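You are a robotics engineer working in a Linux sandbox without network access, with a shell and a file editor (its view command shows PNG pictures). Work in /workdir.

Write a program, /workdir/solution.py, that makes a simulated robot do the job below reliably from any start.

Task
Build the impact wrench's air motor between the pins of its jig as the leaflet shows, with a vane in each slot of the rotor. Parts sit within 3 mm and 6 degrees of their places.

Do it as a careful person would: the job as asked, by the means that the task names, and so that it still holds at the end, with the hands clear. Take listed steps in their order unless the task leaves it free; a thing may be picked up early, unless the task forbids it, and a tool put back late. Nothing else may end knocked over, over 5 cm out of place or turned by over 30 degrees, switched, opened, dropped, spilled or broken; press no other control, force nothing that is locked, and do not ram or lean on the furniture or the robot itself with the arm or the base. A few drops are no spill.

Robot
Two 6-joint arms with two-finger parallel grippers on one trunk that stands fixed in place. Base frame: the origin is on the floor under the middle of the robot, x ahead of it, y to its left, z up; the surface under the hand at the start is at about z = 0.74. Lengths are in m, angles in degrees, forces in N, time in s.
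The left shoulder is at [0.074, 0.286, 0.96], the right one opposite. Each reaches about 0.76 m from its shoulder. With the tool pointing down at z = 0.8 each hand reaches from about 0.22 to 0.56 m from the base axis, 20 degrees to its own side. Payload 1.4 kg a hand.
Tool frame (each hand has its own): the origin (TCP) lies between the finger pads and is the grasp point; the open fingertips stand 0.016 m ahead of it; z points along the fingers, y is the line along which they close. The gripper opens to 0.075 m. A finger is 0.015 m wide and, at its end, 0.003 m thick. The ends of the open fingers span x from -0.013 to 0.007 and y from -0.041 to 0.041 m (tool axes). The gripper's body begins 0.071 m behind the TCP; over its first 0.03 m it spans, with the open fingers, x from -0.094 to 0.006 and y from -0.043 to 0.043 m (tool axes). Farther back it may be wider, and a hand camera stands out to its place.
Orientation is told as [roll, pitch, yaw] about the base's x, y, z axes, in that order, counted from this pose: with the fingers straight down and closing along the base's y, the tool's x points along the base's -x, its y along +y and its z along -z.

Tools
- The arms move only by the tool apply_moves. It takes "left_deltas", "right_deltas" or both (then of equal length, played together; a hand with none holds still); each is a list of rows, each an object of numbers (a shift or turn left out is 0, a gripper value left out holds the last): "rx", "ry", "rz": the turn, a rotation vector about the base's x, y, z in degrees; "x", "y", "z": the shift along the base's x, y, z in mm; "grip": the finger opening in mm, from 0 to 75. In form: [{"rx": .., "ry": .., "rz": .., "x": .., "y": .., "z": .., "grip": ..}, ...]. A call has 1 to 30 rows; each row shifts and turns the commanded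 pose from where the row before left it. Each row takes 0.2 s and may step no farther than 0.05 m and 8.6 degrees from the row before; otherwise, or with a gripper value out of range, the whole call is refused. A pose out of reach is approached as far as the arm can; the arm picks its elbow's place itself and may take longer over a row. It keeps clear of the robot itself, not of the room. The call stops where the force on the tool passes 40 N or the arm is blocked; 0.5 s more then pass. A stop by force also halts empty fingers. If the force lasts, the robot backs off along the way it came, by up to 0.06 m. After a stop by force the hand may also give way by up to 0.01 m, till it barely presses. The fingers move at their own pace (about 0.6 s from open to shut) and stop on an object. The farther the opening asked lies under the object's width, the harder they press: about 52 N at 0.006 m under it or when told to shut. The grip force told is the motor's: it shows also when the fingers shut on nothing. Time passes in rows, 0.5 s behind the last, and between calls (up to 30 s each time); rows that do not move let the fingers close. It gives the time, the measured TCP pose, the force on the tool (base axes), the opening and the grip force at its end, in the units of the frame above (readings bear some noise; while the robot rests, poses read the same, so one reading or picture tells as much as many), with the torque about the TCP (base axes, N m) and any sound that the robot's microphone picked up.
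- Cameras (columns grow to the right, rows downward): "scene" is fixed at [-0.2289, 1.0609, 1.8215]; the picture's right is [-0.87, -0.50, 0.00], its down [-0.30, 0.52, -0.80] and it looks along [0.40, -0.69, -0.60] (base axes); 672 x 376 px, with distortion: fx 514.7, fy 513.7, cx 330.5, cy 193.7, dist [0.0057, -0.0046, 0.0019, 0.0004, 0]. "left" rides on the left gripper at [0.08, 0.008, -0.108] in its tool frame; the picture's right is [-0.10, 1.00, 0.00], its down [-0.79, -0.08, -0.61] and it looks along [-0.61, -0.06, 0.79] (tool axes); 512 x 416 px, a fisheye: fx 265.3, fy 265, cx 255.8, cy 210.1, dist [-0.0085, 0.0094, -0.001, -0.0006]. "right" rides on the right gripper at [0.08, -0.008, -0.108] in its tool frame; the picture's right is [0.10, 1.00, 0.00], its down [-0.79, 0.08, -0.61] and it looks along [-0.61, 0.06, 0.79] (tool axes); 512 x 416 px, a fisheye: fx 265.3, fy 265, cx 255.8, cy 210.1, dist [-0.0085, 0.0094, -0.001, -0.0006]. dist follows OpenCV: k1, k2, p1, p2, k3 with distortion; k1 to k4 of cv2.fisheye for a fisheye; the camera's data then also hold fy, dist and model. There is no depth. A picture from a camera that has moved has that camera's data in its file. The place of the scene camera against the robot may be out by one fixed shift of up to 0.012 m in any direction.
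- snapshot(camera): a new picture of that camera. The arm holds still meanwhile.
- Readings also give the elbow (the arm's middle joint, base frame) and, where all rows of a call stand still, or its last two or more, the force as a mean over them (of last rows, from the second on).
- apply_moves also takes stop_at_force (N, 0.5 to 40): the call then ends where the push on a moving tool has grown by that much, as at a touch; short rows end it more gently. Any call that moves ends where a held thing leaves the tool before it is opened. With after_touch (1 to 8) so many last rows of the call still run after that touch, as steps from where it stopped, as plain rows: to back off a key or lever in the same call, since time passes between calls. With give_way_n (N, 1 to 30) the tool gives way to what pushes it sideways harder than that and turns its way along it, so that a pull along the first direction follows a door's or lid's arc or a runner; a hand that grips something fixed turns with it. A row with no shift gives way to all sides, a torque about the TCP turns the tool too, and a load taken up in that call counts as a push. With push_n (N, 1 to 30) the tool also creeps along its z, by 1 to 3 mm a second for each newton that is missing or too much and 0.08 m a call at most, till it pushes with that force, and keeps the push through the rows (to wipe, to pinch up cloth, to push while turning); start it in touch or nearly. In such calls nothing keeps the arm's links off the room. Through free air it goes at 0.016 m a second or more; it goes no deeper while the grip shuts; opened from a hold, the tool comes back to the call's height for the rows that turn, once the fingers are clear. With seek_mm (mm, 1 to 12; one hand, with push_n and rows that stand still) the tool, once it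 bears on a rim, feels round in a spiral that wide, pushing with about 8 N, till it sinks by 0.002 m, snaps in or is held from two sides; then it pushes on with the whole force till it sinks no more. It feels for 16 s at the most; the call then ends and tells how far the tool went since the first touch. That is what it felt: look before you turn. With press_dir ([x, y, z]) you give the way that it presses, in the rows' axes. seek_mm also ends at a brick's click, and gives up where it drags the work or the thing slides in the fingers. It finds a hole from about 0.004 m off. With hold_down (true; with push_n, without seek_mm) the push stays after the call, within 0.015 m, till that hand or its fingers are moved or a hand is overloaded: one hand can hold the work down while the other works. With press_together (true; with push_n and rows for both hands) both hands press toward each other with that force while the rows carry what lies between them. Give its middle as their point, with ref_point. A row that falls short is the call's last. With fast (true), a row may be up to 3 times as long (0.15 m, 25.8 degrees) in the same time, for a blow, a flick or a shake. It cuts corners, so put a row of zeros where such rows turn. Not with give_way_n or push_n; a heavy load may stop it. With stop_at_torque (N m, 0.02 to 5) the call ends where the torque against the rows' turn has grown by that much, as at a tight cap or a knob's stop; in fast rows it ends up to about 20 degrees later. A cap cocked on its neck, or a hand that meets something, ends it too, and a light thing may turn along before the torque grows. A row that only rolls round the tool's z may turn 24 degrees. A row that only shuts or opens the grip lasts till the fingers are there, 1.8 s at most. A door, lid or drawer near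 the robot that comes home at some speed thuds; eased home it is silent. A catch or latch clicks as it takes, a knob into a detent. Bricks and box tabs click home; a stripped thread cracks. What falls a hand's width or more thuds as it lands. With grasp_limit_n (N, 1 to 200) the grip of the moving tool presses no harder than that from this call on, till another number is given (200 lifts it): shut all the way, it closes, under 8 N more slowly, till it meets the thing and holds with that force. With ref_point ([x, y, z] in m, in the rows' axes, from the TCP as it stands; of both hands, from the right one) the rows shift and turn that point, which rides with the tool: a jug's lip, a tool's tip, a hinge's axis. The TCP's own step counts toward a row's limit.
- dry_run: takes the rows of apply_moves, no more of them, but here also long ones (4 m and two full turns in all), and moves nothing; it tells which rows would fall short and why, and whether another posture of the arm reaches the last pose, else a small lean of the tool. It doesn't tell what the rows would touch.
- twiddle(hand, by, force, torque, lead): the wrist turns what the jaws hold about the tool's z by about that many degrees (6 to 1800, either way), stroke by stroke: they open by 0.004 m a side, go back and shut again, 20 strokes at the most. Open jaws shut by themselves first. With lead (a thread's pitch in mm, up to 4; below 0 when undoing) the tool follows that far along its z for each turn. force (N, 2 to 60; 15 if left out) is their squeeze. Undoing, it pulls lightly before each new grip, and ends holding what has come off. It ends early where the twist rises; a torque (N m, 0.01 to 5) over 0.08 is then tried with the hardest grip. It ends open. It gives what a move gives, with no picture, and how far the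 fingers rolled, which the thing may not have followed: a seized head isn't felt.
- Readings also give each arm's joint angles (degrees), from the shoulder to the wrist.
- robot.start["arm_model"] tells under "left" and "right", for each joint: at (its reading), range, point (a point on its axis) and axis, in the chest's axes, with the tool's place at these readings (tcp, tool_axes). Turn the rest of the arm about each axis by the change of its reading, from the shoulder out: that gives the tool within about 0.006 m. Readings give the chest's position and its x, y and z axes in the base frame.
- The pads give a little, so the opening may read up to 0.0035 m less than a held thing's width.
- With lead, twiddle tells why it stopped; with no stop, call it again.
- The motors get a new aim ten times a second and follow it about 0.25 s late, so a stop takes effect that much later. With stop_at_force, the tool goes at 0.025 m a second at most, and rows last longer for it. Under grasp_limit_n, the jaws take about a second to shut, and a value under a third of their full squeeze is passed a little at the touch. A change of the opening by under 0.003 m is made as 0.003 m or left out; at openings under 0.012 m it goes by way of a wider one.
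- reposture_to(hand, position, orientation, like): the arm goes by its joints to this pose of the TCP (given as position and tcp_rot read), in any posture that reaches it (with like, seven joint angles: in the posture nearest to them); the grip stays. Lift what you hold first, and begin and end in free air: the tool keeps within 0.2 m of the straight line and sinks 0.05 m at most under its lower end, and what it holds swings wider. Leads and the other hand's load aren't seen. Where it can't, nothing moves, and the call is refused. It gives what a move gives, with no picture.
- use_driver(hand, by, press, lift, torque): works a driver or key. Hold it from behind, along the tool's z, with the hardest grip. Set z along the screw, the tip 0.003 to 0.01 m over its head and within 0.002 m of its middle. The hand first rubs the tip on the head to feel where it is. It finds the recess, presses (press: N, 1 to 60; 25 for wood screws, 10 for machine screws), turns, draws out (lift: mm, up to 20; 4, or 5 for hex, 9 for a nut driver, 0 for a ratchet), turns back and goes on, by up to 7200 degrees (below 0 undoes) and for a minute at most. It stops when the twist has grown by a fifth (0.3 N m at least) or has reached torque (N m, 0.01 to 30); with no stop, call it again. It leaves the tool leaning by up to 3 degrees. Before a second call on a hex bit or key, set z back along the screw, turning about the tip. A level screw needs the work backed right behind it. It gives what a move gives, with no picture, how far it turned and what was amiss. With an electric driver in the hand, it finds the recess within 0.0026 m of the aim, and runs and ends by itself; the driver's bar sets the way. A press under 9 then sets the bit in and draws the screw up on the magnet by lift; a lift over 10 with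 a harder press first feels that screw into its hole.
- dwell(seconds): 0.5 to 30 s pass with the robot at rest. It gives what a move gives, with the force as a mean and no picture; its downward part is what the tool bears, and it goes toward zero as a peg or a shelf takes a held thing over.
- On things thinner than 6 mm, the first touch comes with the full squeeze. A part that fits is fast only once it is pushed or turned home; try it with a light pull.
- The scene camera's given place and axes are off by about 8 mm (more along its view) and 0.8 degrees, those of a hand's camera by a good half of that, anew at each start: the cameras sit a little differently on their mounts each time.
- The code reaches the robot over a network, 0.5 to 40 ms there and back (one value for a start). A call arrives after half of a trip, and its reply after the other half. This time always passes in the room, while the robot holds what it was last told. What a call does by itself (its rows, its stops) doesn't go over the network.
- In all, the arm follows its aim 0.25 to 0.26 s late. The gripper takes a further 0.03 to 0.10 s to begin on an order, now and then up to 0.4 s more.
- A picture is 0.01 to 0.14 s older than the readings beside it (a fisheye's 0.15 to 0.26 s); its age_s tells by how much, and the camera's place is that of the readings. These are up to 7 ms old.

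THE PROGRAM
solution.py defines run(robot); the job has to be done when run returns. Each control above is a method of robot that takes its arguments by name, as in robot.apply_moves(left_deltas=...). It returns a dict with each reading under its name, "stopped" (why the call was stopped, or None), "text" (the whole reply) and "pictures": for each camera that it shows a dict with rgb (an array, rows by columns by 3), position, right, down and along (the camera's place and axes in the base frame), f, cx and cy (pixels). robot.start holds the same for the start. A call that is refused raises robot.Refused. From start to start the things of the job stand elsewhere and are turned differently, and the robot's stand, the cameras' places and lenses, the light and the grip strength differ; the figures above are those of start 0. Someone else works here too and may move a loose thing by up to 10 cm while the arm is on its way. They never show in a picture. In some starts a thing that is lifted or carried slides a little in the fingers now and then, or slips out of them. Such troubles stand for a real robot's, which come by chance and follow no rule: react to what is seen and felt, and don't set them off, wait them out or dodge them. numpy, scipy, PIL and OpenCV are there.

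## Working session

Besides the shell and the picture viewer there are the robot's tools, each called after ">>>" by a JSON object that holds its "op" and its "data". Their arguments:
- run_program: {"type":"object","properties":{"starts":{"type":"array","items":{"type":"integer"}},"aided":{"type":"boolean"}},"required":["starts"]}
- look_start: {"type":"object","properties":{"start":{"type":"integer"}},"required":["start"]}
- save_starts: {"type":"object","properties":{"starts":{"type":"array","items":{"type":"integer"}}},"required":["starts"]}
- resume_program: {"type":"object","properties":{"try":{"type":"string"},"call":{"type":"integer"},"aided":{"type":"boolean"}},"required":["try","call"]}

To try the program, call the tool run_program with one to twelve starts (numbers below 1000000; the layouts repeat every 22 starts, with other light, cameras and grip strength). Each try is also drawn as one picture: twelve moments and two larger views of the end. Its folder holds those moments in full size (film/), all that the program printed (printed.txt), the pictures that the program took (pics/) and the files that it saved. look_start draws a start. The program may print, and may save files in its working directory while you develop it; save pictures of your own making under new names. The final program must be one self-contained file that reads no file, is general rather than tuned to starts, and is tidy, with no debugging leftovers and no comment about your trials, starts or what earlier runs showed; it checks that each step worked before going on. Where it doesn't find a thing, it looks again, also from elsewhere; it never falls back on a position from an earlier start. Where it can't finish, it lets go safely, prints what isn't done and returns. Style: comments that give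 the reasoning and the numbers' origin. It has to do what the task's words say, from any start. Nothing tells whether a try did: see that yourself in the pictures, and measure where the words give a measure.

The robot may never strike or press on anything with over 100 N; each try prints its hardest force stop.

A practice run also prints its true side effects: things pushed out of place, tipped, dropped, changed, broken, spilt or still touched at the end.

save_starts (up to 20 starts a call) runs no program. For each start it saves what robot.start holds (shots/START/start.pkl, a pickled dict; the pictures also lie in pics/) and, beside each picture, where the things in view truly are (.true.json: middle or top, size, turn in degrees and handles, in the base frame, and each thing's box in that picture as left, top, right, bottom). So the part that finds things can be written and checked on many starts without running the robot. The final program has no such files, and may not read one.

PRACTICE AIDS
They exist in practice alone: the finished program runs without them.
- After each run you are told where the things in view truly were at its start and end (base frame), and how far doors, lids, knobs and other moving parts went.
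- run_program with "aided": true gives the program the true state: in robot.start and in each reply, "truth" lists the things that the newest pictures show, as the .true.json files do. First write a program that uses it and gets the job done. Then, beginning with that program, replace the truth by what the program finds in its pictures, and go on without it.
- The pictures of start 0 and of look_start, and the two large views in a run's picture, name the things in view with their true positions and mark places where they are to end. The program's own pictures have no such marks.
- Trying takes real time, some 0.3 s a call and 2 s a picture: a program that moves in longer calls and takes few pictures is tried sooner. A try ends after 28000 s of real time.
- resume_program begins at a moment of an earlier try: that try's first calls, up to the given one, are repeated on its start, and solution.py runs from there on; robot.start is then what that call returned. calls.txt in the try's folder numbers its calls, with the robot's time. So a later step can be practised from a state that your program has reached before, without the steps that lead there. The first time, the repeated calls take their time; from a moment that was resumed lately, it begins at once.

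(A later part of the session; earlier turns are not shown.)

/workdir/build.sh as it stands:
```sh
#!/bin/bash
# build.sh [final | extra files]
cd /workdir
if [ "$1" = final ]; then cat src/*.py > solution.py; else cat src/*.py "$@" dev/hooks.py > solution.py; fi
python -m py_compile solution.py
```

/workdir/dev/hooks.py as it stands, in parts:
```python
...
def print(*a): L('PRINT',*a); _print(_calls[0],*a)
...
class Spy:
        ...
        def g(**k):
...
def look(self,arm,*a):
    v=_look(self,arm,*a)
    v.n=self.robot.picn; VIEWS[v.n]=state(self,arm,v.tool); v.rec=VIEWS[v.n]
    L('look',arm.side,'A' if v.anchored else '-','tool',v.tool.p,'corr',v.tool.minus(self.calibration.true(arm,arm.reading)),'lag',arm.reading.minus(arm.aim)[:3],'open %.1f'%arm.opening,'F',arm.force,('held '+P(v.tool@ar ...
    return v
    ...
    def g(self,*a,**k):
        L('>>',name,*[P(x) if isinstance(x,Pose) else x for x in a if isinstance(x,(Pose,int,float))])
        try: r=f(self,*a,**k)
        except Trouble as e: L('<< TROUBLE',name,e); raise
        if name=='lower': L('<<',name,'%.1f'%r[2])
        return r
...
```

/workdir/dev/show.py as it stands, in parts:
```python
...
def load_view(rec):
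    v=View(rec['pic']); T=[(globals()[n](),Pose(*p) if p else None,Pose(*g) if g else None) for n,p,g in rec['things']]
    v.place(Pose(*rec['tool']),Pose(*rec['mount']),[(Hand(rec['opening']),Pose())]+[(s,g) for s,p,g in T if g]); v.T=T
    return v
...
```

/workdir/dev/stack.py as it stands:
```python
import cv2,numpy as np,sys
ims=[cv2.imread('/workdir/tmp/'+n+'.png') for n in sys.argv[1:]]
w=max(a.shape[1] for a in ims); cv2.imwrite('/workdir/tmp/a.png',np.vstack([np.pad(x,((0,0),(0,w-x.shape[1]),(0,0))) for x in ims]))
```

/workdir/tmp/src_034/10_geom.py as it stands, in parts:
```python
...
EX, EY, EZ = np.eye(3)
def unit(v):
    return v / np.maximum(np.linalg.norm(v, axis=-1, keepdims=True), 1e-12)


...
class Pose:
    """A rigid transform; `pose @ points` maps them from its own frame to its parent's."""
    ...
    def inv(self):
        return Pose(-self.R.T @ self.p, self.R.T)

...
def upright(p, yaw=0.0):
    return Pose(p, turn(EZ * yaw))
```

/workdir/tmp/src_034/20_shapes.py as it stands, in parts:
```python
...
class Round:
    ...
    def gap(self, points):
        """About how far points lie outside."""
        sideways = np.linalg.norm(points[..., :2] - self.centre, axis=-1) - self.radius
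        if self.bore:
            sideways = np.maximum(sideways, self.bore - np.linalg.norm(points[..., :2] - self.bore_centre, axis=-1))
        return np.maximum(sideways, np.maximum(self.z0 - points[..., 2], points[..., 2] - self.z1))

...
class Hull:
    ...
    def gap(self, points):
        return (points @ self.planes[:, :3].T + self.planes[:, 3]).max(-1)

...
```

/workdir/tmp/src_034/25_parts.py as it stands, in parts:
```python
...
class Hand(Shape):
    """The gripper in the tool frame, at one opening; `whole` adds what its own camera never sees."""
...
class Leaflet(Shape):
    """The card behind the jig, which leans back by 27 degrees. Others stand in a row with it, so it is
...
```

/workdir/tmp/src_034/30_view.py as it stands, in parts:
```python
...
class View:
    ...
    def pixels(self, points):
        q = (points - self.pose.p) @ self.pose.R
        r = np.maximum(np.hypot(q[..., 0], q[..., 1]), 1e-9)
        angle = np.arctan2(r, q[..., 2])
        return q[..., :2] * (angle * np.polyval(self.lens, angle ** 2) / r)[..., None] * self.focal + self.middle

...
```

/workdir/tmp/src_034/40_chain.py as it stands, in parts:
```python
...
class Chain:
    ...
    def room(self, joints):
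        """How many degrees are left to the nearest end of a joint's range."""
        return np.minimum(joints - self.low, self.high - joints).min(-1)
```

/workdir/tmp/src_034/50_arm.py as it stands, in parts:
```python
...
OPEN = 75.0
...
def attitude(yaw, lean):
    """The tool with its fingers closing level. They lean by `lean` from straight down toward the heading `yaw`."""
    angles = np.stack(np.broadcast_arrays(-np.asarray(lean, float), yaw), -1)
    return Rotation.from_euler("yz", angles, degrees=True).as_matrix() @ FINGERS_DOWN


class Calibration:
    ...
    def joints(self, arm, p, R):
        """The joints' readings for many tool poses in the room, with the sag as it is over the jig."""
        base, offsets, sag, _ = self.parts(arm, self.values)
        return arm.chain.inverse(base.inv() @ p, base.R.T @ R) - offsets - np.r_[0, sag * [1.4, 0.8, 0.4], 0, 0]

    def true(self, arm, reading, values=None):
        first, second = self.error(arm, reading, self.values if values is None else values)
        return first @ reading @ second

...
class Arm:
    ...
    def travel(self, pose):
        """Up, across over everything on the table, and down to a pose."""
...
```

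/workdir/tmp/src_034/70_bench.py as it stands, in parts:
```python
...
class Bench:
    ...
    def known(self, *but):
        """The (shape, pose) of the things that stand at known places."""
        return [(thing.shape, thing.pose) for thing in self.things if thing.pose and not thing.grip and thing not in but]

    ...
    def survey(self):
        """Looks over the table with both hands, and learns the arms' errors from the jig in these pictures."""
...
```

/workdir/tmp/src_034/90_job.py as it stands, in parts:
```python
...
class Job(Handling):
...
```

>>> {"op": "run_program", "data": {"starts": [273,274,275,276,278,279,280,281]}}

```text
start 273: the program ran to its end; ended at 755 s after 553 calls; force stops 0; side effects: none; picture: runs/037_start273/film.png
truly, at the start (base frame, m): black end plate middle [0.387, 0.239, 0.746], turned -80.0 degrees; motor cylinder middle [0.516, 0.159, 0.76], turned 85.0 degrees; slotted rotor middle [0.565, -0.124, 0.776], turned 24.0 degrees; bronze end plate middle [0.35, -0.019, 0.746], turned -115.0 degrees; fibre vane middle [0.363, -0.13, 0.764], turned -92.0 degrees; fibre vane middle [0.408, -0.131, 0.764], turned -92.0 degrees; fibre vane middle [0.362, -0.165, 0.764], turned -92.0 degrees; fibre vane middle [0.407, -0.166, 0.764], turned -92.0 degrees; fibre vane middle [0.361, -0.2, 0.764], turned -92.0 degrees; fibre vane middle [0.406, -0.201, 0.764], turned -92.0 degrees; vane rack middle [0.425, -0.167, 0.749], turned -92.0 degrees; chisel grease pot middle [0.346, -0.337, 0.76], turned -90.0 degrees; spare motor brush middle [0.421, -0.377, 0.754], turned -90.0 degrees; red pot lid middle [0.348, -0.428, 0.745], turned 90.0 degrees; spare motor brush middle [0.421, -0.437, 0.754],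 turned -90.0 degrees; care kit tray middle [0.181, -0.432, 0.752], turned -90.0 degrees
truly, at the end (base frame, m): black end plate middle [0.501, 0.005, 0.762], turned -90.0 degrees; motor cylinder middle [0.501, 0.005, 0.788], turned -90.0 degrees; slotted rotor middle [0.501, 0.005, 0.793], turned 91.0 degrees; bronze end plate middle [0.501, 0.005, 0.814], turned -90.0 degrees; fibre vane middle [0.501, -0.011, 0.788], turned -85.0 degrees; fibre vane middle [0.513, 0.012, 0.788], turned 34.0 degrees; fibre vane middle [0.489, -0.002, 0.788], turned 34.0 degrees; fibre vane middle [0.489, 0.011, 0.788], turned -26.0 degrees; fibre vane middle [0.501, 0.018, 0.788], turned -86.0 degrees; care kit tray middle [0.181, -0.432, 0.752], turned -90.0 degrees; chisel grease pot middle [0.346, -0.337, 0.76], turned -90.0 degrees; small oil bottle middle [0.346, -0.507, 0.783], turned -90.0 degrees; red pot lid middle [0.348, -0.428, 0.745], turned 90.0 degrees; steel planet gear middle [0.366, 0.406, 0.746], turned -90.0 degrees; steel planet gear middle [0.366, 0.354, 0.746], turned -90.0 degrees; steel planet gear middle [0.366, 0.458, 0.746], turned -90.0 degrees
553 the air motor is built

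start 274: the program ran to its end; ended at 718 s after 540 calls; force stops 0; side effects: none; picture: runs/037_start274/film.png
truly, at the start (base frame, m): black end plate middle [0.452, 0.106, 0.746], turned -25.0 degrees; motor cylinder middle [0.428, 0.211, 0.76], turned 117.0 degrees; slotted rotor middle [0.524, -0.21, 0.783], turned -100.0 degrees; bronze end plate middle [0.542, 0.159, 0.746], turned -121.0 degrees; fibre vane middle [0.42, -0.157, 0.764], turned -100.0 degrees; fibre vane middle [0.465, -0.164, 0.764], turned -100.0 degrees; fibre vane middle [0.414, -0.191, 0.764], turned -100.0 degrees; fibre vane middle [0.459, -0.199, 0.764], turned -100.0 degrees; fibre vane middle [0.409, -0.226, 0.764], turned -100.0 degrees; fibre vane middle [0.453, -0.233, 0.764], turned -100.0 degrees; chisel grease pot middle [0.346, -0.387, 0.76], turned -90.0 degrees; vane rack middle [0.477, -0.202, 0.749], turned -100.0 degrees; spare motor brush middle [0.421, -0.427, 0.754], turned -90.0 degrees; care kit tray middle [0.181, -0.482, 0.752], turned -90.0 degrees; red pot lid middle [0.348, -0.478, 0.745], turned 90.0 degrees; spare motor brush middle [0.421, -0.487, 0.754], turned -90.0 degrees
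truly, at the end (base frame, m): black end plate middle [0.501, -0.045, 0.762], turned -90.0 degrees; motor cylinder middle [0.501, -0.045, 0.788], turned -90.0 degrees; slotted rotor middle [0.501, -0.045, 0.793], turned -151.0 degrees; bronze end plate middle [0.501, -0.045, 0.814], turned -90.0 degrees; chisel grease pot middle [0.346, -0.387, 0.76], turned -90.0 degrees; care kit tray middle [0.181, -0.482, 0.752], turned -90.0 degrees; steel planet gear middle [0.366, 0.408, 0.746], turned -90.0 degrees; steel planet gear middle [0.366, 0.356, 0.746], turned -90.0 degrees; red pot lid middle [0.348, -0.478, 0.745], turned 90.0 degrees; steel planet gear middle [0.366, 0.46, 0.746], turned -90.0 degrees; small oil bottle middle [0.346, -0.557, 0.783], turned -90.0 degrees; spare motor brush middle [0.421, -0.427, 0.754], turned -90.0 degrees; bronze planet gear middle [0.421, 0.403, 0.745], turned -90.0 degrees; small ball bearing middle [0.421, 0.355, 0.744], turned -90.0 degrees; bronze planet gear middle [0.421, 0.455, 0.745], turned -90.0 degrees; spare motor brush middle [0.421, -0.487, 0.754], turned -90.0 degrees
540 the air motor is built

start 275: the program ran to its end; ended at 774 s after 563 calls; force stops 0; side effects: none; picture: runs/037_start275/film.png
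truly, at the start (base frame, m): black end plate middle [0.453, 0.152, 0.746], turned 142.0 degrees; motor cylinder middle [0.369, 0.046, 0.76], turned -17.0 degrees; slotted rotor middle [0.519, -0.123, 0.783], turned -90.0 degrees; bronze end plate middle [0.54, 0.167, 0.746], turned -84.0 degrees; fibre vane middle [0.408, -0.089, 0.764], turned -90.0 degrees; fibre vane middle [0.453, -0.088, 0.764], turned -90.0 degrees; fibre vane middle [0.408, -0.124, 0.764], turned -90.0 degrees; fibre vane middle [0.453, -0.123, 0.764], turned -90.0 degrees; fibre vane middle [0.408, -0.159, 0.764], turned -90.0 degrees; fibre vane middle [0.453, -0.158, 0.764], turned -90.0 degrees; vane rack middle [0.471, -0.123, 0.749], turned -90.0 degrees; chisel grease pot middle [0.346, -0.337, 0.76], turned -90.0 degrees; spare motor brush middle [0.421, -0.377, 0.754], turned -90.0 degrees; care kit tray middle [0.181, -0.432, 0.752], turned -90.0 degrees; red pot lid middle [0.348, -0.427, 0.745], turned 90.0 degrees; spare motor brush middle [0.421, -0.437, 0.754], turned -90.0 degrees
truly, at the end (base frame, m): black end plate middle [0.501, 0.005, 0.762], turned 90.0 degrees; motor cylinder middle [0.501, 0.005, 0.788], turned -90.0 degrees; slotted rotor middle [0.501, 0.005, 0.793], turned 90.0 degrees; bronze end plate middle [0.501, 0.005, 0.814], turned -91.0 degrees; care kit tray middle [0.181, -0.432, 0.752], turned -90.0 degrees; chisel grease pot middle [0.346, -0.337, 0.76], turned -90.0 degrees; small oil bottle middle [0.346, -0.507, 0.783], turned -90.0 degrees; red pot lid middle [0.348, -0.427, 0.745], turned 90.0 degrees; spare motor brush middle [0.421, -0.377, 0.754], turned -90.0 degrees; spare motor brush middle [0.421, -0.437, 0.754], turned -90.0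 degrees; vane rack middle [0.471, -0.124, 0.749], turned -90.0 degrees
563 the air motor is built

start 276: the program ran to its end; ended at 779 s after 564 calls; force stops 0; side effects: none; picture: runs/037_start276/film.png
truly, at the start (base frame, m): black end plate middle [0.405, 0.151, 0.746], turned 41.0 degrees; motor cylinder middle [0.412, 0.292, 0.76], turned -39.0 degrees; slotted rotor middle [0.475, -0.12, 0.783], turned -95.0 degrees; bronze end plate middle [0.518, 0.222, 0.746], turned -81.0 degrees; fibre vane middle [0.368, -0.075, 0.764], turned -95.0 degrees; fibre vane middle [0.412, -0.079, 0.764], turned -95.0 degrees; fibre vane middle [0.364, -0.11, 0.764], turned -95.0 degrees; fibre vane middle [0.409, -0.114, 0.764], turned -95.0 degrees; fibre vane middle [0.361, -0.145, 0.764], turned -95.0 degrees; fibre vane middle [0.406, -0.149, 0.764], turned -95.0 degrees; vane rack middle [0.427, -0.116, 0.749], turned -95.0 degrees; chisel grease pot middle [0.346, -0.337, 0.76], turned -90.0 degrees; spare motor brush middle [0.421, -0.377, 0.754], turned -90.0 degrees; care kit tray middle [0.181, -0.432, 0.752], turned -90.0 degrees; red pot lid middle [0.348, -0.427, 0.745], turned 90.0 degrees; steel planet gear middle [0.366, 0.354, 0.746], turned -90.0 degrees
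truly, at the end (base frame, m): black end plate middle [0.501, 0.006, 0.762], turned 90.0 degrees; motor cylinder middle [0.501, 0.005, 0.788], turned -90.0 degrees; slotted rotor middle [0.501, 0.005, 0.793], turned 30.0 degrees; bronze end plate middle [0.501, 0.005, 0.814], turned -90.0 degrees; chisel grease pot middle [0.346, -0.337, 0.76], turned -90.0 degrees; care kit tray middle [0.181, -0.432, 0.752], turned -90.0 degrees; red pot lid middle [0.348, -0.427, 0.745], turned 90.0 degrees; small oil bottle middle [0.346, -0.507, 0.783], turned -90.0 degrees; steel planet gear middle [0.366, 0.354, 0.746], turned -90.0 degrees; spare motor brush middle [0.421, -0.377, 0.754], turned -90.0 degrees; spare motor brush middle [0.421, -0.437, 0.754], turned -90.0 degrees; black planet carrier middle [0.546, 0.412, 0.773], turned -90.0 degrees; motor pinion middle [0.546, 0.348, 0.772], turned -90.0 degrees; shaft rack middle [0.546, 0.42, 0.753], turned -90.0 degrees; vane rack middle [0.427, -0.116, 0.749], turned -95.0 degrees
564 the air motor is built

start 278: the program ran to its end; ended at 928 s after 669 calls; force stops 0; side effects: none; picture: runs/037_start278/film.png
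truly, at the start (base frame, m): black end plate middle [0.432, 0.063, 0.746], turned -136.0 degrees; motor cylinder middle [0.44, 0.189, 0.76], turned 153.0 degrees; slotted rotor middle [0.622, -0.148, 0.758], turned 87.0 degrees; bronze end plate middle [0.595, 0.113, 0.746], turned -62.0 degrees; fibre vane middle [0.418, -0.088, 0.764], turned -92.0 degrees; fibre vane middle [0.463, -0.09, 0.764], turned -92.0 degrees; fibre vane middle [0.417, -0.123, 0.764], turned -92.0 degrees; fibre vane middle [0.462, -0.125, 0.764], turned -92.0 degrees; fibre vane middle [0.415, -0.158, 0.764], turned -92.0 degrees; fibre vane middle [0.46, -0.16, 0.764], turned -92.0 degrees; steel planet gear middle [0.416, 0.406, 0.746], turned -90.0 degrees; steel planet gear middle [0.416, 0.458, 0.746], turned -90.0 degrees; steel planet gear middle [0.416, 0.354, 0.746], turned -90.0 degrees; steel planet gear middle [0.416, 0.51, 0.746], turned -90.0 degrees; chisel grease pot middle [0.396, -0.337, 0.76], turned -90.0 degrees; bronze planet gear middle [0.471, 0.453, 0.745], turned -90.0 degrees
truly, at the end (base frame, m): black end plate middle [0.551, 0.005, 0.762], turned -90.0 degrees; motor cylinder middle [0.551, 0.005, 0.788], turned -90.0 degrees; slotted rotor middle [0.551, 0.005, 0.793], turned -149.0 degrees; bronze end plate middle [0.551, 0.005, 0.814], turned -90.0 degrees; care kit tray middle [0.231, -0.432, 0.752], turned -90.0 degrees; chisel grease pot middle [0.396, -0.337, 0.76], turned -90.0 degrees; small oil bottle middle [0.396, -0.507, 0.783], turned -90.0 degrees; red pot lid middle [0.398, -0.427, 0.745], turned 90.0 degrees; steel planet gear middle [0.416, 0.51, 0.746], turned -90.0 degrees; spare motor brush middle [0.471, -0.377, 0.754],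 turned -90.0 degrees; spare motor brush middle [0.471, -0.437, 0.754], turned -90.0 degrees; black planet carrier middle [0.596, 0.412, 0.773], turned -90.0 degrees; output carrier middle [0.596, 0.488, 0.774], turned -90.0 degrees; shaft rack middle [0.596, 0.42, 0.753], turned -90.0 degrees; vane rack middle [0.485, -0.125, 0.749], turned -93.0 degrees; gearbox housing middle [0.436, 0.73, 0.778], turned -90.0 degrees
669 the air motor is built

start 279: the program ran to its end; ended at 839 s after 592 calls; force stops 0; side effects: none; picture: runs/037_start279/film.png
truly, at the start (base frame, m): black end plate middle [0.414, 0.136, 0.746], turned -109.0 degrees; motor cylinder middle [0.537, 0.15, 0.76], turned 120.0 degrees; slotted rotor middle [0.508, -0.125, 0.783], turned -79.0 degrees; bronze end plate middle [0.401, 0.016, 0.746], turned 14.0 degrees; fibre vane middle [0.392, -0.112, 0.764], turned -79.0 degrees; fibre vane middle [0.436, -0.103, 0.764], turned -79.0 degrees; fibre vane middle [0.399, -0.146, 0.764], turned -79.0 degrees; fibre vane middle [0.443, -0.138, 0.764], turned -79.0 degrees; fibre vane middle [0.406, -0.181, 0.764], turned -79.0 degrees; fibre vane middle [0.45, -0.172, 0.764], turned -79.0 degrees; chisel grease pot middle [0.346, -0.337, 0.76], turned -90.0 degrees; vane rack middle [0.461, -0.134, 0.749], turned -79.0 degrees; spare motor brush middle [0.421, -0.377, 0.754], turned -90.0 degrees; care kit tray middle [0.181, -0.432, 0.752], turned -90.0 degrees; steel planet gear middle [0.366, 0.354, 0.746], turned -90.0 degrees; red pot lid middle [0.348, -0.428, 0.745], turned 90.0 degrees
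truly, at the end (base frame, m): black end plate middle [0.501, 0.005, 0.762], turned -90.0 degrees; motor cylinder middle [0.501, 0.005, 0.788], turned -90.0 degrees; slotted rotor middle [0.501, 0.005, 0.793], turned 31.0 degrees; bronze end plate middle [0.501, 0.005, 0.814], turned -91.0 degrees; chisel grease pot middle [0.346, -0.337, 0.76], turned -90.0 degrees; care kit tray middle [0.181, -0.432, 0.752], turned -90.0 degrees; small oil bottle middle [0.346, -0.507, 0.783], turned -90.0 degrees; red pot lid middle [0.348, -0.428, 0.745], turned 90.0 degrees; steel planet gear middle [0.366, 0.406, 0.746], turned -90.0 degrees; steel planet gear middle [0.366, 0.354, 0.746], turned -90.0 degrees; steel planet gear middle [0.366, 0.458, 0.746], turned -90.0 degrees; spare motor brush middle [0.421, -0.377, 0.754], turned -90.0 degrees; spare motor brush middle [0.421, -0.437, 0.754], turned -90.0 degrees; steel planet gear middle [0.366, 0.51, 0.746], turned -90.0 degrees; small ball bearing middle [0.421, 0.405, 0.744], turned -90.0 degrees; bronze planet gear middle [0.421, 0.453, 0.745], turned -90.0 degrees
592 the air motor is built

start 280: the program ran to its end; ended at 642 s after 509 calls; force stops 0; side effects: none; picture: runs/037_start280/film.png
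truly, at the start (base frame, m): black end plate middle [0.372, 0.136, 0.746], turned 120.0 degrees; motor cylinder middle [0.47, 0.339, 0.76], turned 137.0 degrees; slotted rotor middle [0.46, -0.115, 0.783], turned -95.0 degrees; bronze end plate middle [0.47, 0.222, 0.746], turned -31.0 degrees; fibre vane middle [0.353, -0.071, 0.764], turned -95.0 degrees; fibre vane middle [0.397, -0.075, 0.764], turned -95.0 degrees; fibre vane middle [0.35, -0.106, 0.764], turned -95.0 degrees; fibre vane middle [0.395, -0.11, 0.764], turned -95.0 degrees; fibre vane middle [0.347, -0.141, 0.764], turned -95.0 degrees; fibre vane middle [0.392, -0.145, 0.764], turned -95.0 degrees; chisel grease pot middle [0.346, -0.287, 0.76], turned -90.0 degrees; spare motor brush middle [0.421, -0.327, 0.754], turned -90.0 degrees; vane rack middle [0.413, -0.111, 0.749], turned -95.0 degrees; red pot lid middle [0.348, -0.378, 0.745], turned 90.0 degrees; spare motor brush middle [0.421, -0.387, 0.754], turned -90.0 degrees; care kit tray middle [0.181, -0.382, 0.752], turned -90.0 degrees
truly, at the end (base frame, m): black end plate middle [0.501, 0.055, 0.762], turned 90.0 degrees; motor cylinder middle [0.501, 0.055, 0.788], turned -91.0 degrees; slotted rotor middle [0.501, 0.055, 0.793], turned -90.0 degrees; bronze end plate middle [0.501, 0.055, 0.814], turned -91.0 degrees; small oil bottle middle [0.346, -0.457, 0.783], turned -90.0 degrees; red pot lid middle [0.348, -0.378, 0.745], turned 90.0 degrees; care kit tray middle [0.181, -0.382, 0.752], turned -90.0 degrees; steel planet gear middle [0.366, 0.404, 0.746], turned -90.0 degrees; steel planet gear middle [0.366, 0.456, 0.746], turned -90.0 degrees; chisel grease pot middle [0.346, -0.287, 0.76], turned -90.0 degrees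; spare motor brush middle [0.421, -0.387, 0.754], turned -90.0 degrees; steel planet gear middle [0.366, 0.508, 0.746], turned -90.0 degrees; spare motor brush middle [0.421, -0.327, 0.754], turned -90.0 degrees; small ball bearing middle [0.421, 0.455, 0.744], turned -90.0 degrees; bronze planet gear middle [0.421, 0.503, 0.745], turned -90.0 degrees; knurled nut middle [0.476, 0.49, 0.749], turned 90.0 degrees
509 the air motor is built

start 281: the program ran to its end; ended at 817 s after 605 calls; force stops 0; side effects: none; picture: runs/037_start281/film.png
truly, at the start (base frame, m): black end plate middle [0.447, 0.164, 0.746], turned -135.0 degrees; motor cylinder middle [0.458, 0.265, 0.76], turned 7.0 degrees; slotted rotor middle [0.583, -0.098, 0.762], turned -102.0 degrees; bronze end plate middle [0.393, 0.047, 0.746], turned -54.0 degrees; fibre vane middle [0.391, -0.06, 0.764], turned -94.0 degrees; fibre vane middle [0.436, -0.063, 0.764], turned -94.0 degrees; fibre vane middle [0.389, -0.094, 0.764], turned -94.0 degrees; fibre vane middle [0.434, -0.098, 0.764], turned -94.0 degrees; fibre vane middle [0.386, -0.129, 0.764], turned -94.0 degrees; fibre vane middle [0.431, -0.133, 0.764], turned -94.0 degrees; chisel grease pot middle [0.346, -0.287, 0.76], turned -90.0 degrees; vane rack middle [0.452, -0.099, 0.749], turned -94.0 degrees; spare motor brush middle [0.421, -0.327, 0.754], turned -90.0 degrees; care kit tray middle [0.181, -0.382, 0.752], turned -90.0 degrees; red pot lid middle [0.348, -0.377, 0.745], turned 90.0 degrees; spare motor brush middle [0.421, -0.387, 0.754], turned -90.0 degrees
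truly, at the end (base frame, m): black end plate middle [0.501, 0.055, 0.762], turned -90.0 degrees; motor cylinder middle [0.501, 0.055, 0.788], turned -90.0 degrees; slotted rotor middle [0.501, 0.055, 0.793], turned -29.0 degrees; bronze end plate middle [0.501, 0.055, 0.814], turned -91.0 degrees; small oil bottle middle [0.346, -0.457, 0.783], turned -90.0 degrees; red pot lid middle [0.348, -0.377, 0.745], turned 90.0 degrees; care kit tray middle [0.181, -0.382, 0.752], turned -90.0 degrees; chisel grease pot middle [0.346, -0.287, 0.76], turned -90.0 degrees; spare motor brush middle [0.421, -0.387, 0.754], turned -90.0 degrees; spare motor brush middle [0.421, -0.327, 0.754], turned -90.0 degrees; motor pinion middle [0.546, 0.398, 0.772], turned -90.0 degrees; black planet carrier middle [0.546, 0.462, 0.773], turned -90.0 degrees; shaft rack middle [0.546, 0.47, 0.753], turned -90.0 degrees; vane rack middle [0.452, -0.099, 0.749], turned -94.0 degrees
605 the air motor is built
```

```bash
cd /workdir; python dev/stat.py 037 2>&1 | tail -20 | cut -c1-250; cat > tmp/v1.py <<'E'
import pickle,glob,numpy as np
for f in sorted(glob.glob('runs/02[36]_*/truth.pkl')):
    T=pickle.load(open(f,'rb')); last=None
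    for n in sorted(T):
        t=T[n]; cyl=[x for x in t if x[0] in('cyl','black','rotor') and x[3] in (788,762,793)]
        if not cyl: continue
        c=np.mean([x[1:3] for x in cyl],0)
        v=[x for x in t if x[0]=='vane' and np.hypot(x[1]-c[0],x[2]-c[1])<22 and x[3]<792]
        if len(v)>=5 and (last is None or len(v)>=len(last[1])): last=(n,v,c)
    if last:
        n,v,c=last; print(f[5:17],n,' '.join('%4.0f:%.1f'%z for z in sorted((np.degrees(np.arctan2(x[2]-c[1],x[1]-c[0])),np.hypot(x[1]-c[0],x[2]-c[1])) for x in v)))
E
python tmp/v1.py; ls start0 start0/pics; python - <<'E'
import json,glob
for f in glob.glob('/workdir/shots/0/pics/*right*.true.json')[:1]:
    d=json.load(open(f)); print(type(d), d.keys() if isinstance(d,dict) else len(d))
    for x in (d['things'] if isinstance(d,dict) else d):
        if x['name'] in('fibre vane','slotted rotor'): print(x)
E
```

```text
273 L9 lag 5 cpu 72 high@[] lowsee 
    553:the air motor is built
274 L10 lag 4 cpu 80 high@[] lowsee 
    540:the air motor is built
275 L11 lag 5 cpu 74 high@[] lowsee 
    507:vane gripscore 0.36/63 | 563:the air motor is built
276 L12 lag 4 cpu 78 high@[] lowsee 63:0.47 66:0.46
    564:the air motor is built
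278 L14 lag 6 cpu 84 high@[] lowsee 156:0.49
    102:cylinder slid [-1 0 0 1 -4 0] | 168:rotor slid [1 0 -2 -1 0 -1] | 377:vane gripscore 0.34/62 | 546:vane gripscore 0.23/58 | 604:vane gripscore 0.21/63 | 669:the air motor is built
279 L15 lag 4 cpu 78 high@[98] lowsee 
    315:vane gripscore 0.26/60 | 536:vane gripscore 0.3/63 | 592:the air motor is built
280 L16 lag 4 cpu 69 high@[] lowsee 
    509:the air motor is built
281 L17 lag 5 cpu 85 high@[] lowsee 
    323:vane gripscore 0.39/63 | 605:the air motor is built
023_start133 620 -148:13.0  -90:14.0  -29:12.5   29:12.5   90:13.0  150:13.9
023_start141 612 -148:13.0  -90:12.0  -31:11.7   32:15.3   90:14.0  151:12.5
023_start147 557 -150:13.9  -90:15.0  -32:13.0   27:13.4   90:12.0  148:13.0
023_start148 589 -153:13.4  -90:14.0  -29:12.5   30:13.9   86:16.0  148:13.0
023_start149 645 -150:13.9  -90:14.0  -35:12.2   29:12.5   90:16.0  153:13.4
023_start150 676 -148:13.0  -90:12.0  -28:17.0   32:13.0   90:14.0  148:13.0
026_start198 638 -153:13.4  -94:13.0  -32:13.0   31:11.7   90:15.0  148:13.0
026_start200 596 -153:13.4  -90:14.0  -29:12.5   32:13.0   90:14.0  148:13.0
026_start202 565 -148:13.0  -90:15.0  -32:15.3   27:15.7   86:13.0  148:13.0
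026_start203 499 -148:13.3  -88:16.0  -27:13.1   29:12.2   91:14.0  148:13.3
026_start204 628 -151:12.5  -90:13.0  -29:12.5   32:15.3   90:14.0  148:13.0
026_start205 677 -153:13.4  -94:14.0  -34:14.4   27:13.4   90:13.0  148:13.0
026_start206 474 -151:12.5  -94:13.0  -32:13.0   31:11.7   90:14.0  148:13.0
026_start209 539 -150:13.9  -90:13.0  -31:11.7   30:13.9   90:14.0  151:12.5
026_start210 539 -151:12.5  -90:14.0  -28:14.8   32:13.0   90:14.0  148:13.0
026_start211 639 -150:13.9  -90:14.0  -32:13.0   29:12.5   90:12.0  150:13.9
start0:
pics

start0/pics:
000_left.json
000_left.png
000_right.json
000_right.png
000_scene.json
000_scene.png
<class 'dict'> dict_keys(['time_s', 'things'])
{'name': 'slotted rotor', 'centre': [0.511, -0.147, 0.783], 'size': [0.036, 0.036, 0.072], 'yaw': -91.0, 'tilt': 0, 'foot_top_z': [0.747, 0.819], 'box': [303, 209, 312, 238]}
{'name': 'fibre vane', 'centre': [0.401, -0.111, 0.764], 'size': [0.011, 0.003, 0.04], 'yaw': -91.0, 'tilt': 0, 'foot_top_z': [0.744, 0.784], 'box': [348, 157, 361, 167]}
{'name': 'fibre vane', 'centre': [0.446, -0.111, 0.764], 'size': [0.011, 0.003, 0.04], 'yaw': -91.0, 'tilt': 0, 'foot_top_z': [0.744, 0.784], 'box': [341, 184, 352, 194]}
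{'name': 'fibre vane', 'centre': [0.4, -0.146, 0.764], 'size': [0.011, 0.003, 0.04], 'yaw': -91.0, 'tilt': 0, 'foot_top_z': [0.744, 0.784], 'box': [326, 154, 338, 164]}
{'name': 'fibre vane', 'centre': [0.445, -0.146, 0.764], 'size': [0.011, 0.003, 0.04], 'yaw': -91.0, 'tilt': 0, 'foot_top_z': [0.744, 0.784], 'box': [319, 181, 331, 192]}
{'name': 'fibre vane', 'centre': [0.4, -0.181, 0.764], 'size': [0.011, 0.003, 0.04], 'yaw': -91.0, 'tilt': 0, 'foot_top_z': [0.744, 0.784], 'box': [303, 151, 314, 161]}
{'name': 'fibre vane', 'centre': [0.445, -0.181, 0.764], 'size': [0.011, 0.003, 0.04], 'yaw': -91.0, 'tilt': 0, 'foot_top_z': [0.744, 0.784], 'box': [297, 178, 307, 190]}
```

View /workdir/start0/pics/000_right.png

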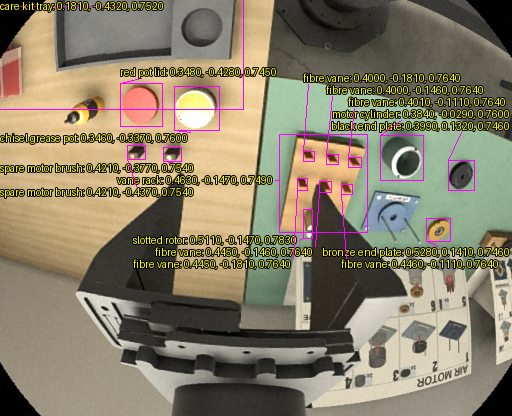

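```bash
cd /workdir && ls runs | awk -F_ '{print $1}' | uniq -c | head -24 | tr '\n' ' '; ls dev; cat > dev/leaf.py <<'E'
def step_leaf(self):
    self.survey(); arm=self.arms[0]; lf=self.leaflet.pose; print('leaflet',lf.p,lf.yaw)
    up=np.array([135,0,265.]); up/=np.linalg.norm(up)
    for arm,y,s,lean,back in ((self.arms[0],95,70,60,30),(self.arms[0],95,70,75,30),(self.arms[0],30,70,60,30),(self.arms[0],30,70,75,30),(self.arms[0],30,70,85,30),(self.arms[0],95,70,85,30)):
        target=lf@(EY*y+up*s); R=attitude(0,lean)
        p=np.array([0,y,95.]); 
        hand=Hand(OPEN,whole=True)
        p=p+EX*200
        while Leaflet().gap(lf.inv()@(Pose(p,R)@hand.points)).min()<8: p=p-EX*2
        while (Pose(p,R)@hand.points)[:,2].min()<92 and min(sh.gap(po.inv()@(Pose(p,R)@hand.points)).min() for sh,po in self.known())<8 or (Pose(p,R)@hand.points)[:,2].min()<10: p=p+EZ*2
        print(p,arm.chain.room(self.calibration.joints(arm,p,R)))
        try:
            self.travel(arm,Pose(p,R)); self.look(arm)
        except Trouble as e: print(e)
    self.empty=[]
    for t in self.stack: t.holder=self.jig
Job.step=step_leaf
E
python dev/show.py 034_start299 1 1000 256 - nomarks; python - <<'E'
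import json,glob
print(glob.glob('/workdir/tmp/*leaf*'),glob.glob('/workdir/pics/*')[:10])
E
```

```text
      1 002       1 004       1 005       3 006       1 007       1 008       1 009      11 010      11 011       5 012       1 013       1 014       4 015       2 016       2 017       2 018       2 019       2 020       2 021       8 022       8 023       1 024       1 025      12 026 bundle.py
ck.py
common.py
data.py
drops.py
ed.py
exp1.py
exp2.py
exp3.py
exp4.py
exp5.py
exp6.py
exp7.py
exp8.py
explib.py
hooks.py
kin.py
l.sh
lg.sh
offline.py
plot.py
show.py
stack.py
stat.py
stop.py
tr.py
v.py
zoom.py
[] []
```

View /workdir/tmp/a.png

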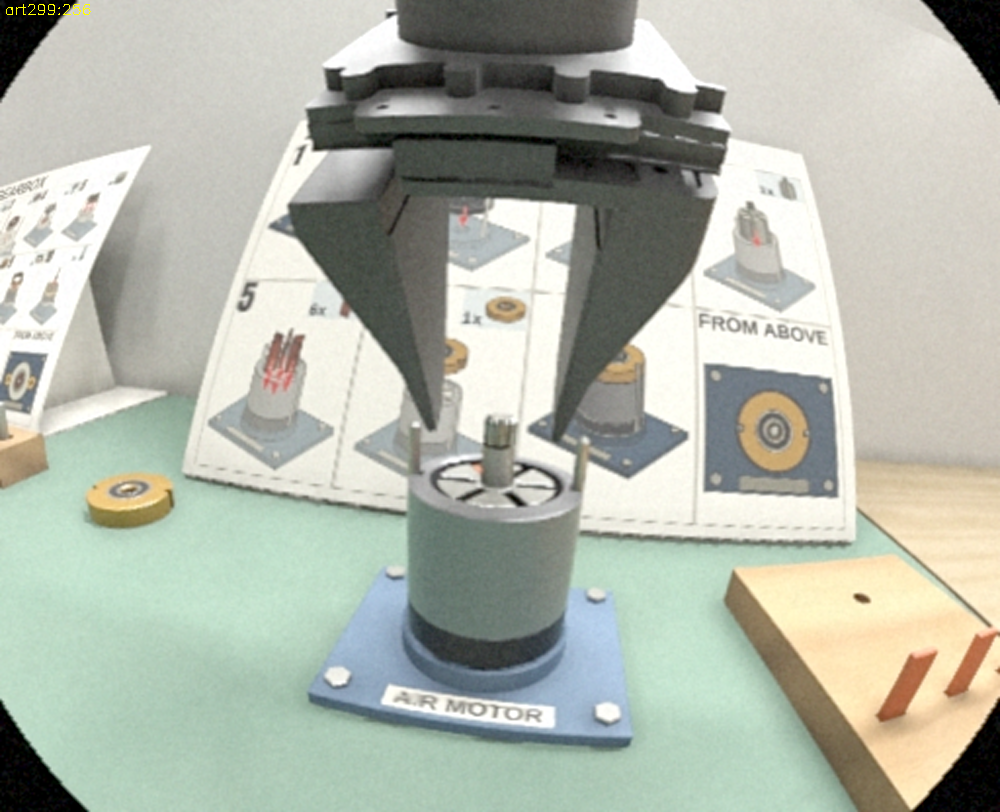

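```bash
cd /workdir && cat > dev/leaf.py <<'E'
def step_leaf(self):
    self.survey(); arm=self.arms[0]; lf=self.leaflet.pose; print('leaflet',lf.p,lf.yaw)
    hand=Hand(OPEN,whole=True)
    for y,z,lean in ((55,85,20),(55,100,30),(55,115,40),(55,130,50),(58,88,23),(52,103,33),(150,85,20),(150,100,30),(150,115,40)):
        R=attitude(0,lean); p=np.array([260.,y,z])
        while Leaflet().gap(lf.inv()@(Pose(p,R)@hand.points)).min()<9: p=p-EX*2
        gap=min(sh.gap(po.inv()@(Pose(p,R)@hand.points)).min() for sh,po in self.known(self.leaflet)); room=arm.chain.room(self.calibration.joints(arm,p,R))
        print(p,round(room),round(gap))
        if gap<5 or room<2: continue
        try:
            self.travel(arm,Pose(p,R)); self.look(arm)
        except Trouble as e: print(e)
    self.empty=[]
    for t in self.stack: t.holder=self.jig
Job.step=step_leaf
E
./build.sh dev/leaf.py
```

```text
(no output)
```

>>> {"op": "run_program", "data": {"starts": [5]}}

```text
start 5: the program ran to its end; ended at 90 s after 55 calls; force stops 0; side effects: none; picture: runs/038_start5/film.png
truly, at the start (base frame, m): black end plate middle [0.393, 0.078, 0.746], turned 154.0 degrees; motor cylinder middle [0.301, 0.023, 0.76], turned 131.0 degrees; slotted rotor middle [0.44, -0.135, 0.783], turned -104.0 degrees; bronze end plate middle [0.366, 0.207, 0.746], turned 127.0 degrees; fibre vane middle [0.341, -0.073, 0.764], turned -104.0 degrees; fibre vane middle [0.385, -0.085, 0.764], turned -104.0 degrees; fibre vane middle [0.332, -0.107, 0.764], turned -104.0 degrees; fibre vane middle [0.376, -0.119, 0.764], turned -104.0 degrees; fibre vane middle [0.324, -0.141, 0.764], turned -104.0 degrees; fibre vane middle [0.367, -0.152, 0.764], turned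 -104.0 degrees; vane rack middle [0.393, -0.123, 0.749], turned -104.0 degrees; chisel grease pot middle [0.296, -0.337, 0.76], turned -90.0 degrees; spare motor brush middle [0.371, -0.377, 0.754], turned -90.0 degrees; steel planet gear middle [0.316, 0.354, 0.746], turned -90.0 degrees; air motor leaflet middle [0.624, 0.079, 0.873], turned -92.0 degrees; red pot lid middle [0.298, -0.427, 0.745], turned 90.0 degrees
truly, at the end (base frame, m): black end plate middle [0.393, 0.078, 0.746], turned 154.0 degrees; motor cylinder middle [0.301, 0.023, 0.76], turned 131.0 degrees; slotted rotor middle [0.44, -0.135, 0.783], turned -104.0 degrees; bronze end plate middle [0.366, 0.207, 0.746], turned 127.0 degrees; fibre vane middle [0.341, -0.073, 0.764], turned -104.0 degrees; fibre vane middle [0.385, -0.085, 0.764], turned -104.0 degrees; fibre vane middle [0.332, -0.107, 0.764], turned -104.0 degrees; fibre vane middle [0.376, -0.119, 0.764], turned -104.0 degrees; fibre vane middle [0.324, -0.141, 0.764], turned -104.0 degrees; fibre vane middle [0.367, -0.152, 0.764], turned -104.0 degrees; chisel grease pot middle [0.296, -0.337, 0.76], turned -90.0 degrees; small oil bottle middle [0.296, -0.507, 0.783], turned -90.0 degrees; red pot lid middle [0.298, -0.427, 0.745], turned 90.0 degrees; spare motor brush middle [0.371, -0.377, 0.754], turned -90.0 degrees; spare motor brush middle [0.371, -0.437, 0.754], turned -90.0 degrees; care kit tray middle [0.131, -0.432, 0.752], turned -90.0 degrees
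26 leaflet [74.7 -0.  -0. ] -2.609964235108713
26 [76. 55. 85.] 32 49
30 [ 96.  55. 100.] 41 52
33 [104.  55. 115.] 52 45
36 [112.  55. 130.] 62 37
39 [84. 58. 88.] 35 54
42 [ 98.  52. 103.] 44 49
45 [ 82. 150.  85.] 48 62
48 [100. 150. 100.] 56 77
51 [108. 150. 115.] 66 84
55 the air motor is built
```

```bash
cd /workdir && python dev/show.py 038_start5 3 500 30,33,36,45,48,51 - nomarks
```

```text
(no output)
```

View /workdir/tmp/a.png

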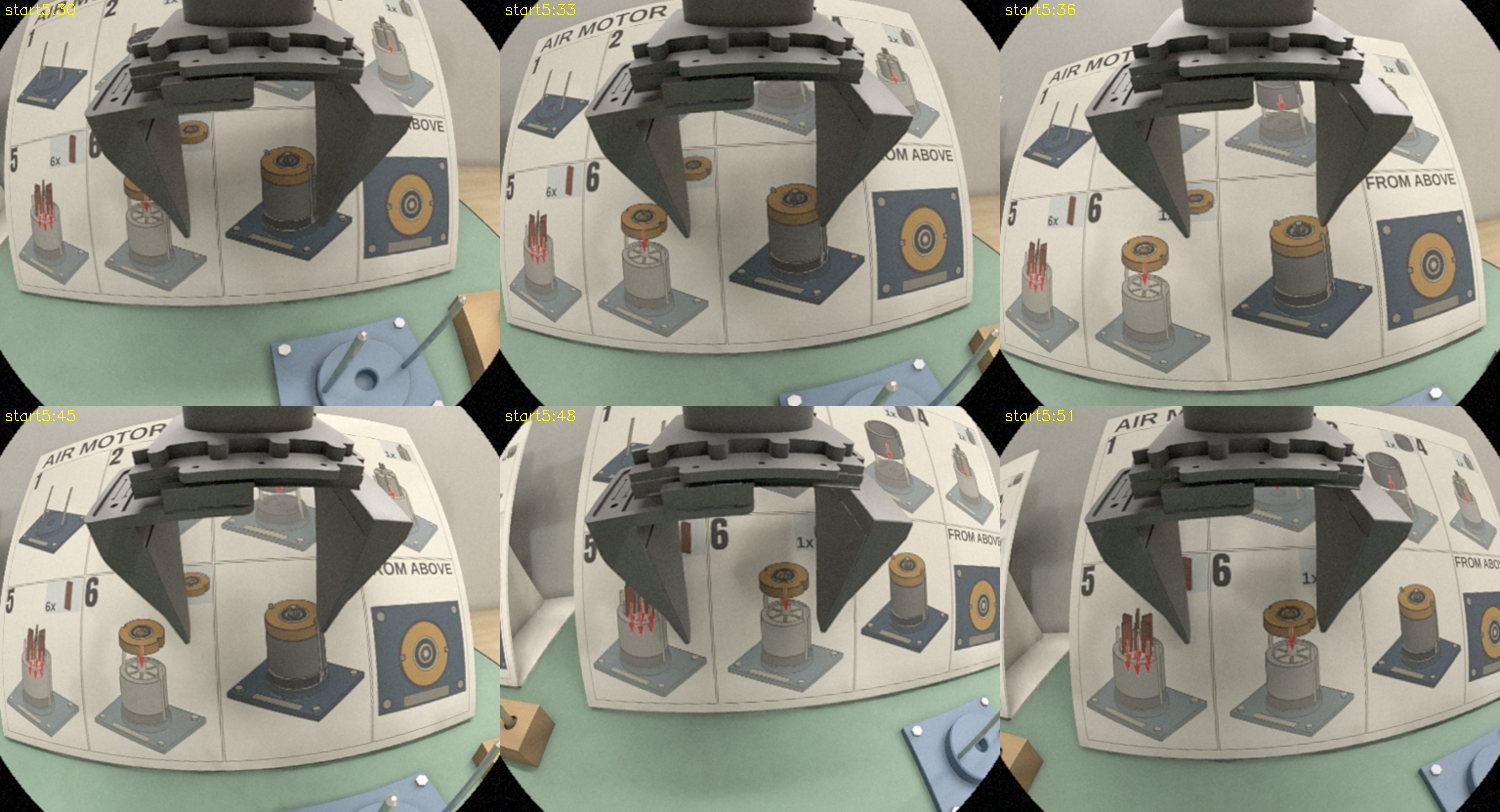

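```bash
cd /workdir && cat > tmp/lf.py <<'E'
__name__='x'
exec(open('/workdir/dev/show.py').read())
V=pickle.load(open('/workdir/runs/038_start5/views.pkl','rb'))
lf=upright((74.7,0,0),-2.61); up=unit(np.array([135,0,265.]))
def rect(n,y0,s0,w,h,k):
    v=load_view(V[n]); ys=y0-np.arange(w*k)/k; ss=s0-np.arange(h*k)/k
    P=lf@(ys[None,:,None]*EY+ss[:,None,None]*up); px=v.pixels(P).astype(np.float32)
    return cv2.remap(v.rgb,px,None,cv2.INTER_LANCZOS4)
big=np.hstack([rect(n,280,140,240,140,3) for n in (51,)]); cv2.imwrite('tmp/b.png',big[...,::-1].clip(0,255).astype(np.uint8))
def stack(ns,y0,s0,w,h,k=12):
    ims=[rect(n,y0,s0,w,h,k) for n in ns]; g=lambda a: cv2.GaussianBlur(a.mean(2).astype(np.float32),(0,0),4)
    out=[ims[0]]
    for im in ims[1:]:
        a,b=g(ims[0]),g(im); m=cv2.matchTemplate(b,a[100:-100,100:-100],cv2.TM_CCOEFF_NORMED); loc=cv2.minMaxLoc(m)[3]
        W=np.array([[1,0,loc[0]-100],[0,1,loc[1]-100],[0,0,1]],np.float32)
        try: c,W=cv2.findTransformECC(a,b,W,cv2.MOTION_HOMOGRAPHY,(3,200,1e-6),None,1)
        except Exception as e: print('fail'); continue
        print(round(c,3),end=' ')
        if c>0.93: out.append(cv2.warpPerspective(im,W,im.shape[1::-1],flags=cv2.WARP_INVERSE_MAP|cv2.INTER_CUBIC,borderMode=cv2.BORDER_REPLICATE)*ims[0].mean()/im.mean())
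    m=np.mean(out,0); m=m+1.8*(m-cv2.GaussianBlur(m,(0,0),7)); return ((m-40)*1.9).clip(0,255)
import sys
a=stack([51,48,45,33,36,42,30],133,98,60,66); b=stack([51,45,33,36,42,30,39],232,108,60,66)
cv2.imwrite('tmp/a.png',np.hstack([b,a])[...,::-1].astype(np.uint8))
E
python tmp/lf.py && python dev/stack.py b a
```

```text
0.79 0.745 0.794 0.828 0.791 0.554 0.496 0.488 0.469 0.518 0.53 0.527 
```

View /workdir/tmp/a.png

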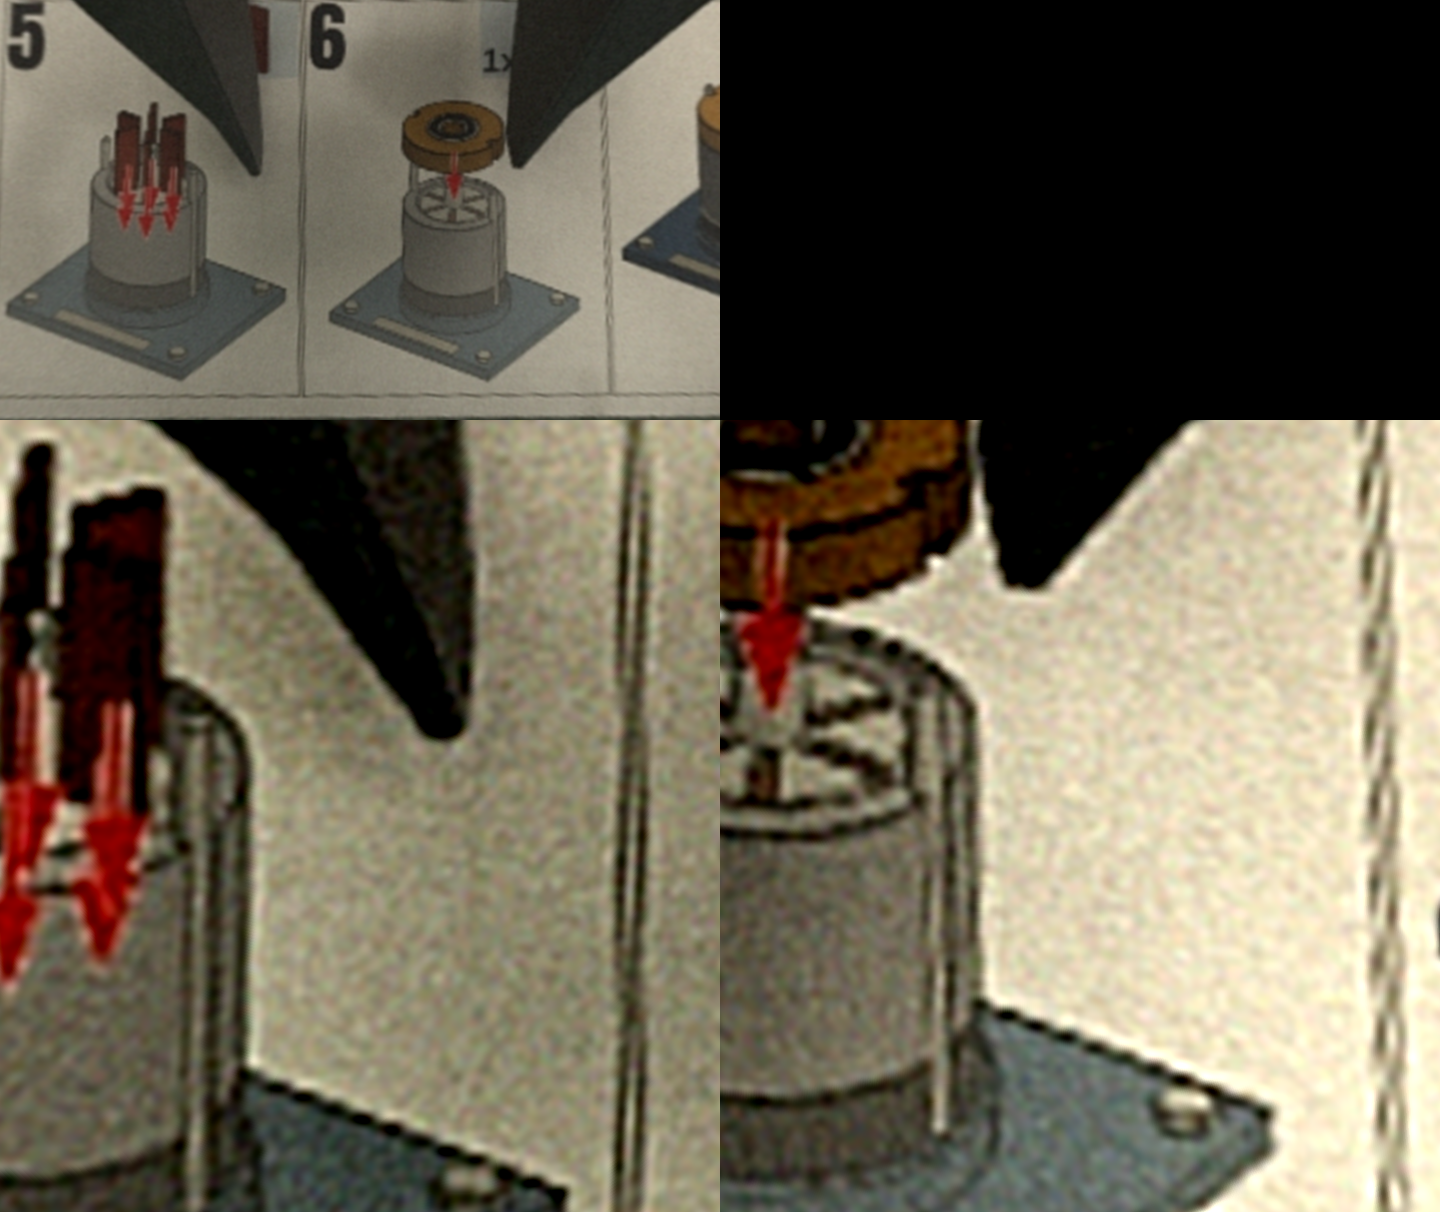

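```bash
cd /workdir && sed -i 's/^a=stack.*/a=stack([51,48,45,33,36,42,30],150,98,42,50,16); b=stack([51,45,33,36,42,30,39],252,110,42,50,16)/; s/c>0.93/c>0.85/' tmp/lf.py && python tmp/lf.py
```

```text
0.881 0.841 0.877 0.832 0.589 0.465 0.807 0.812 0.803 0.82 0.822 0.807 
```

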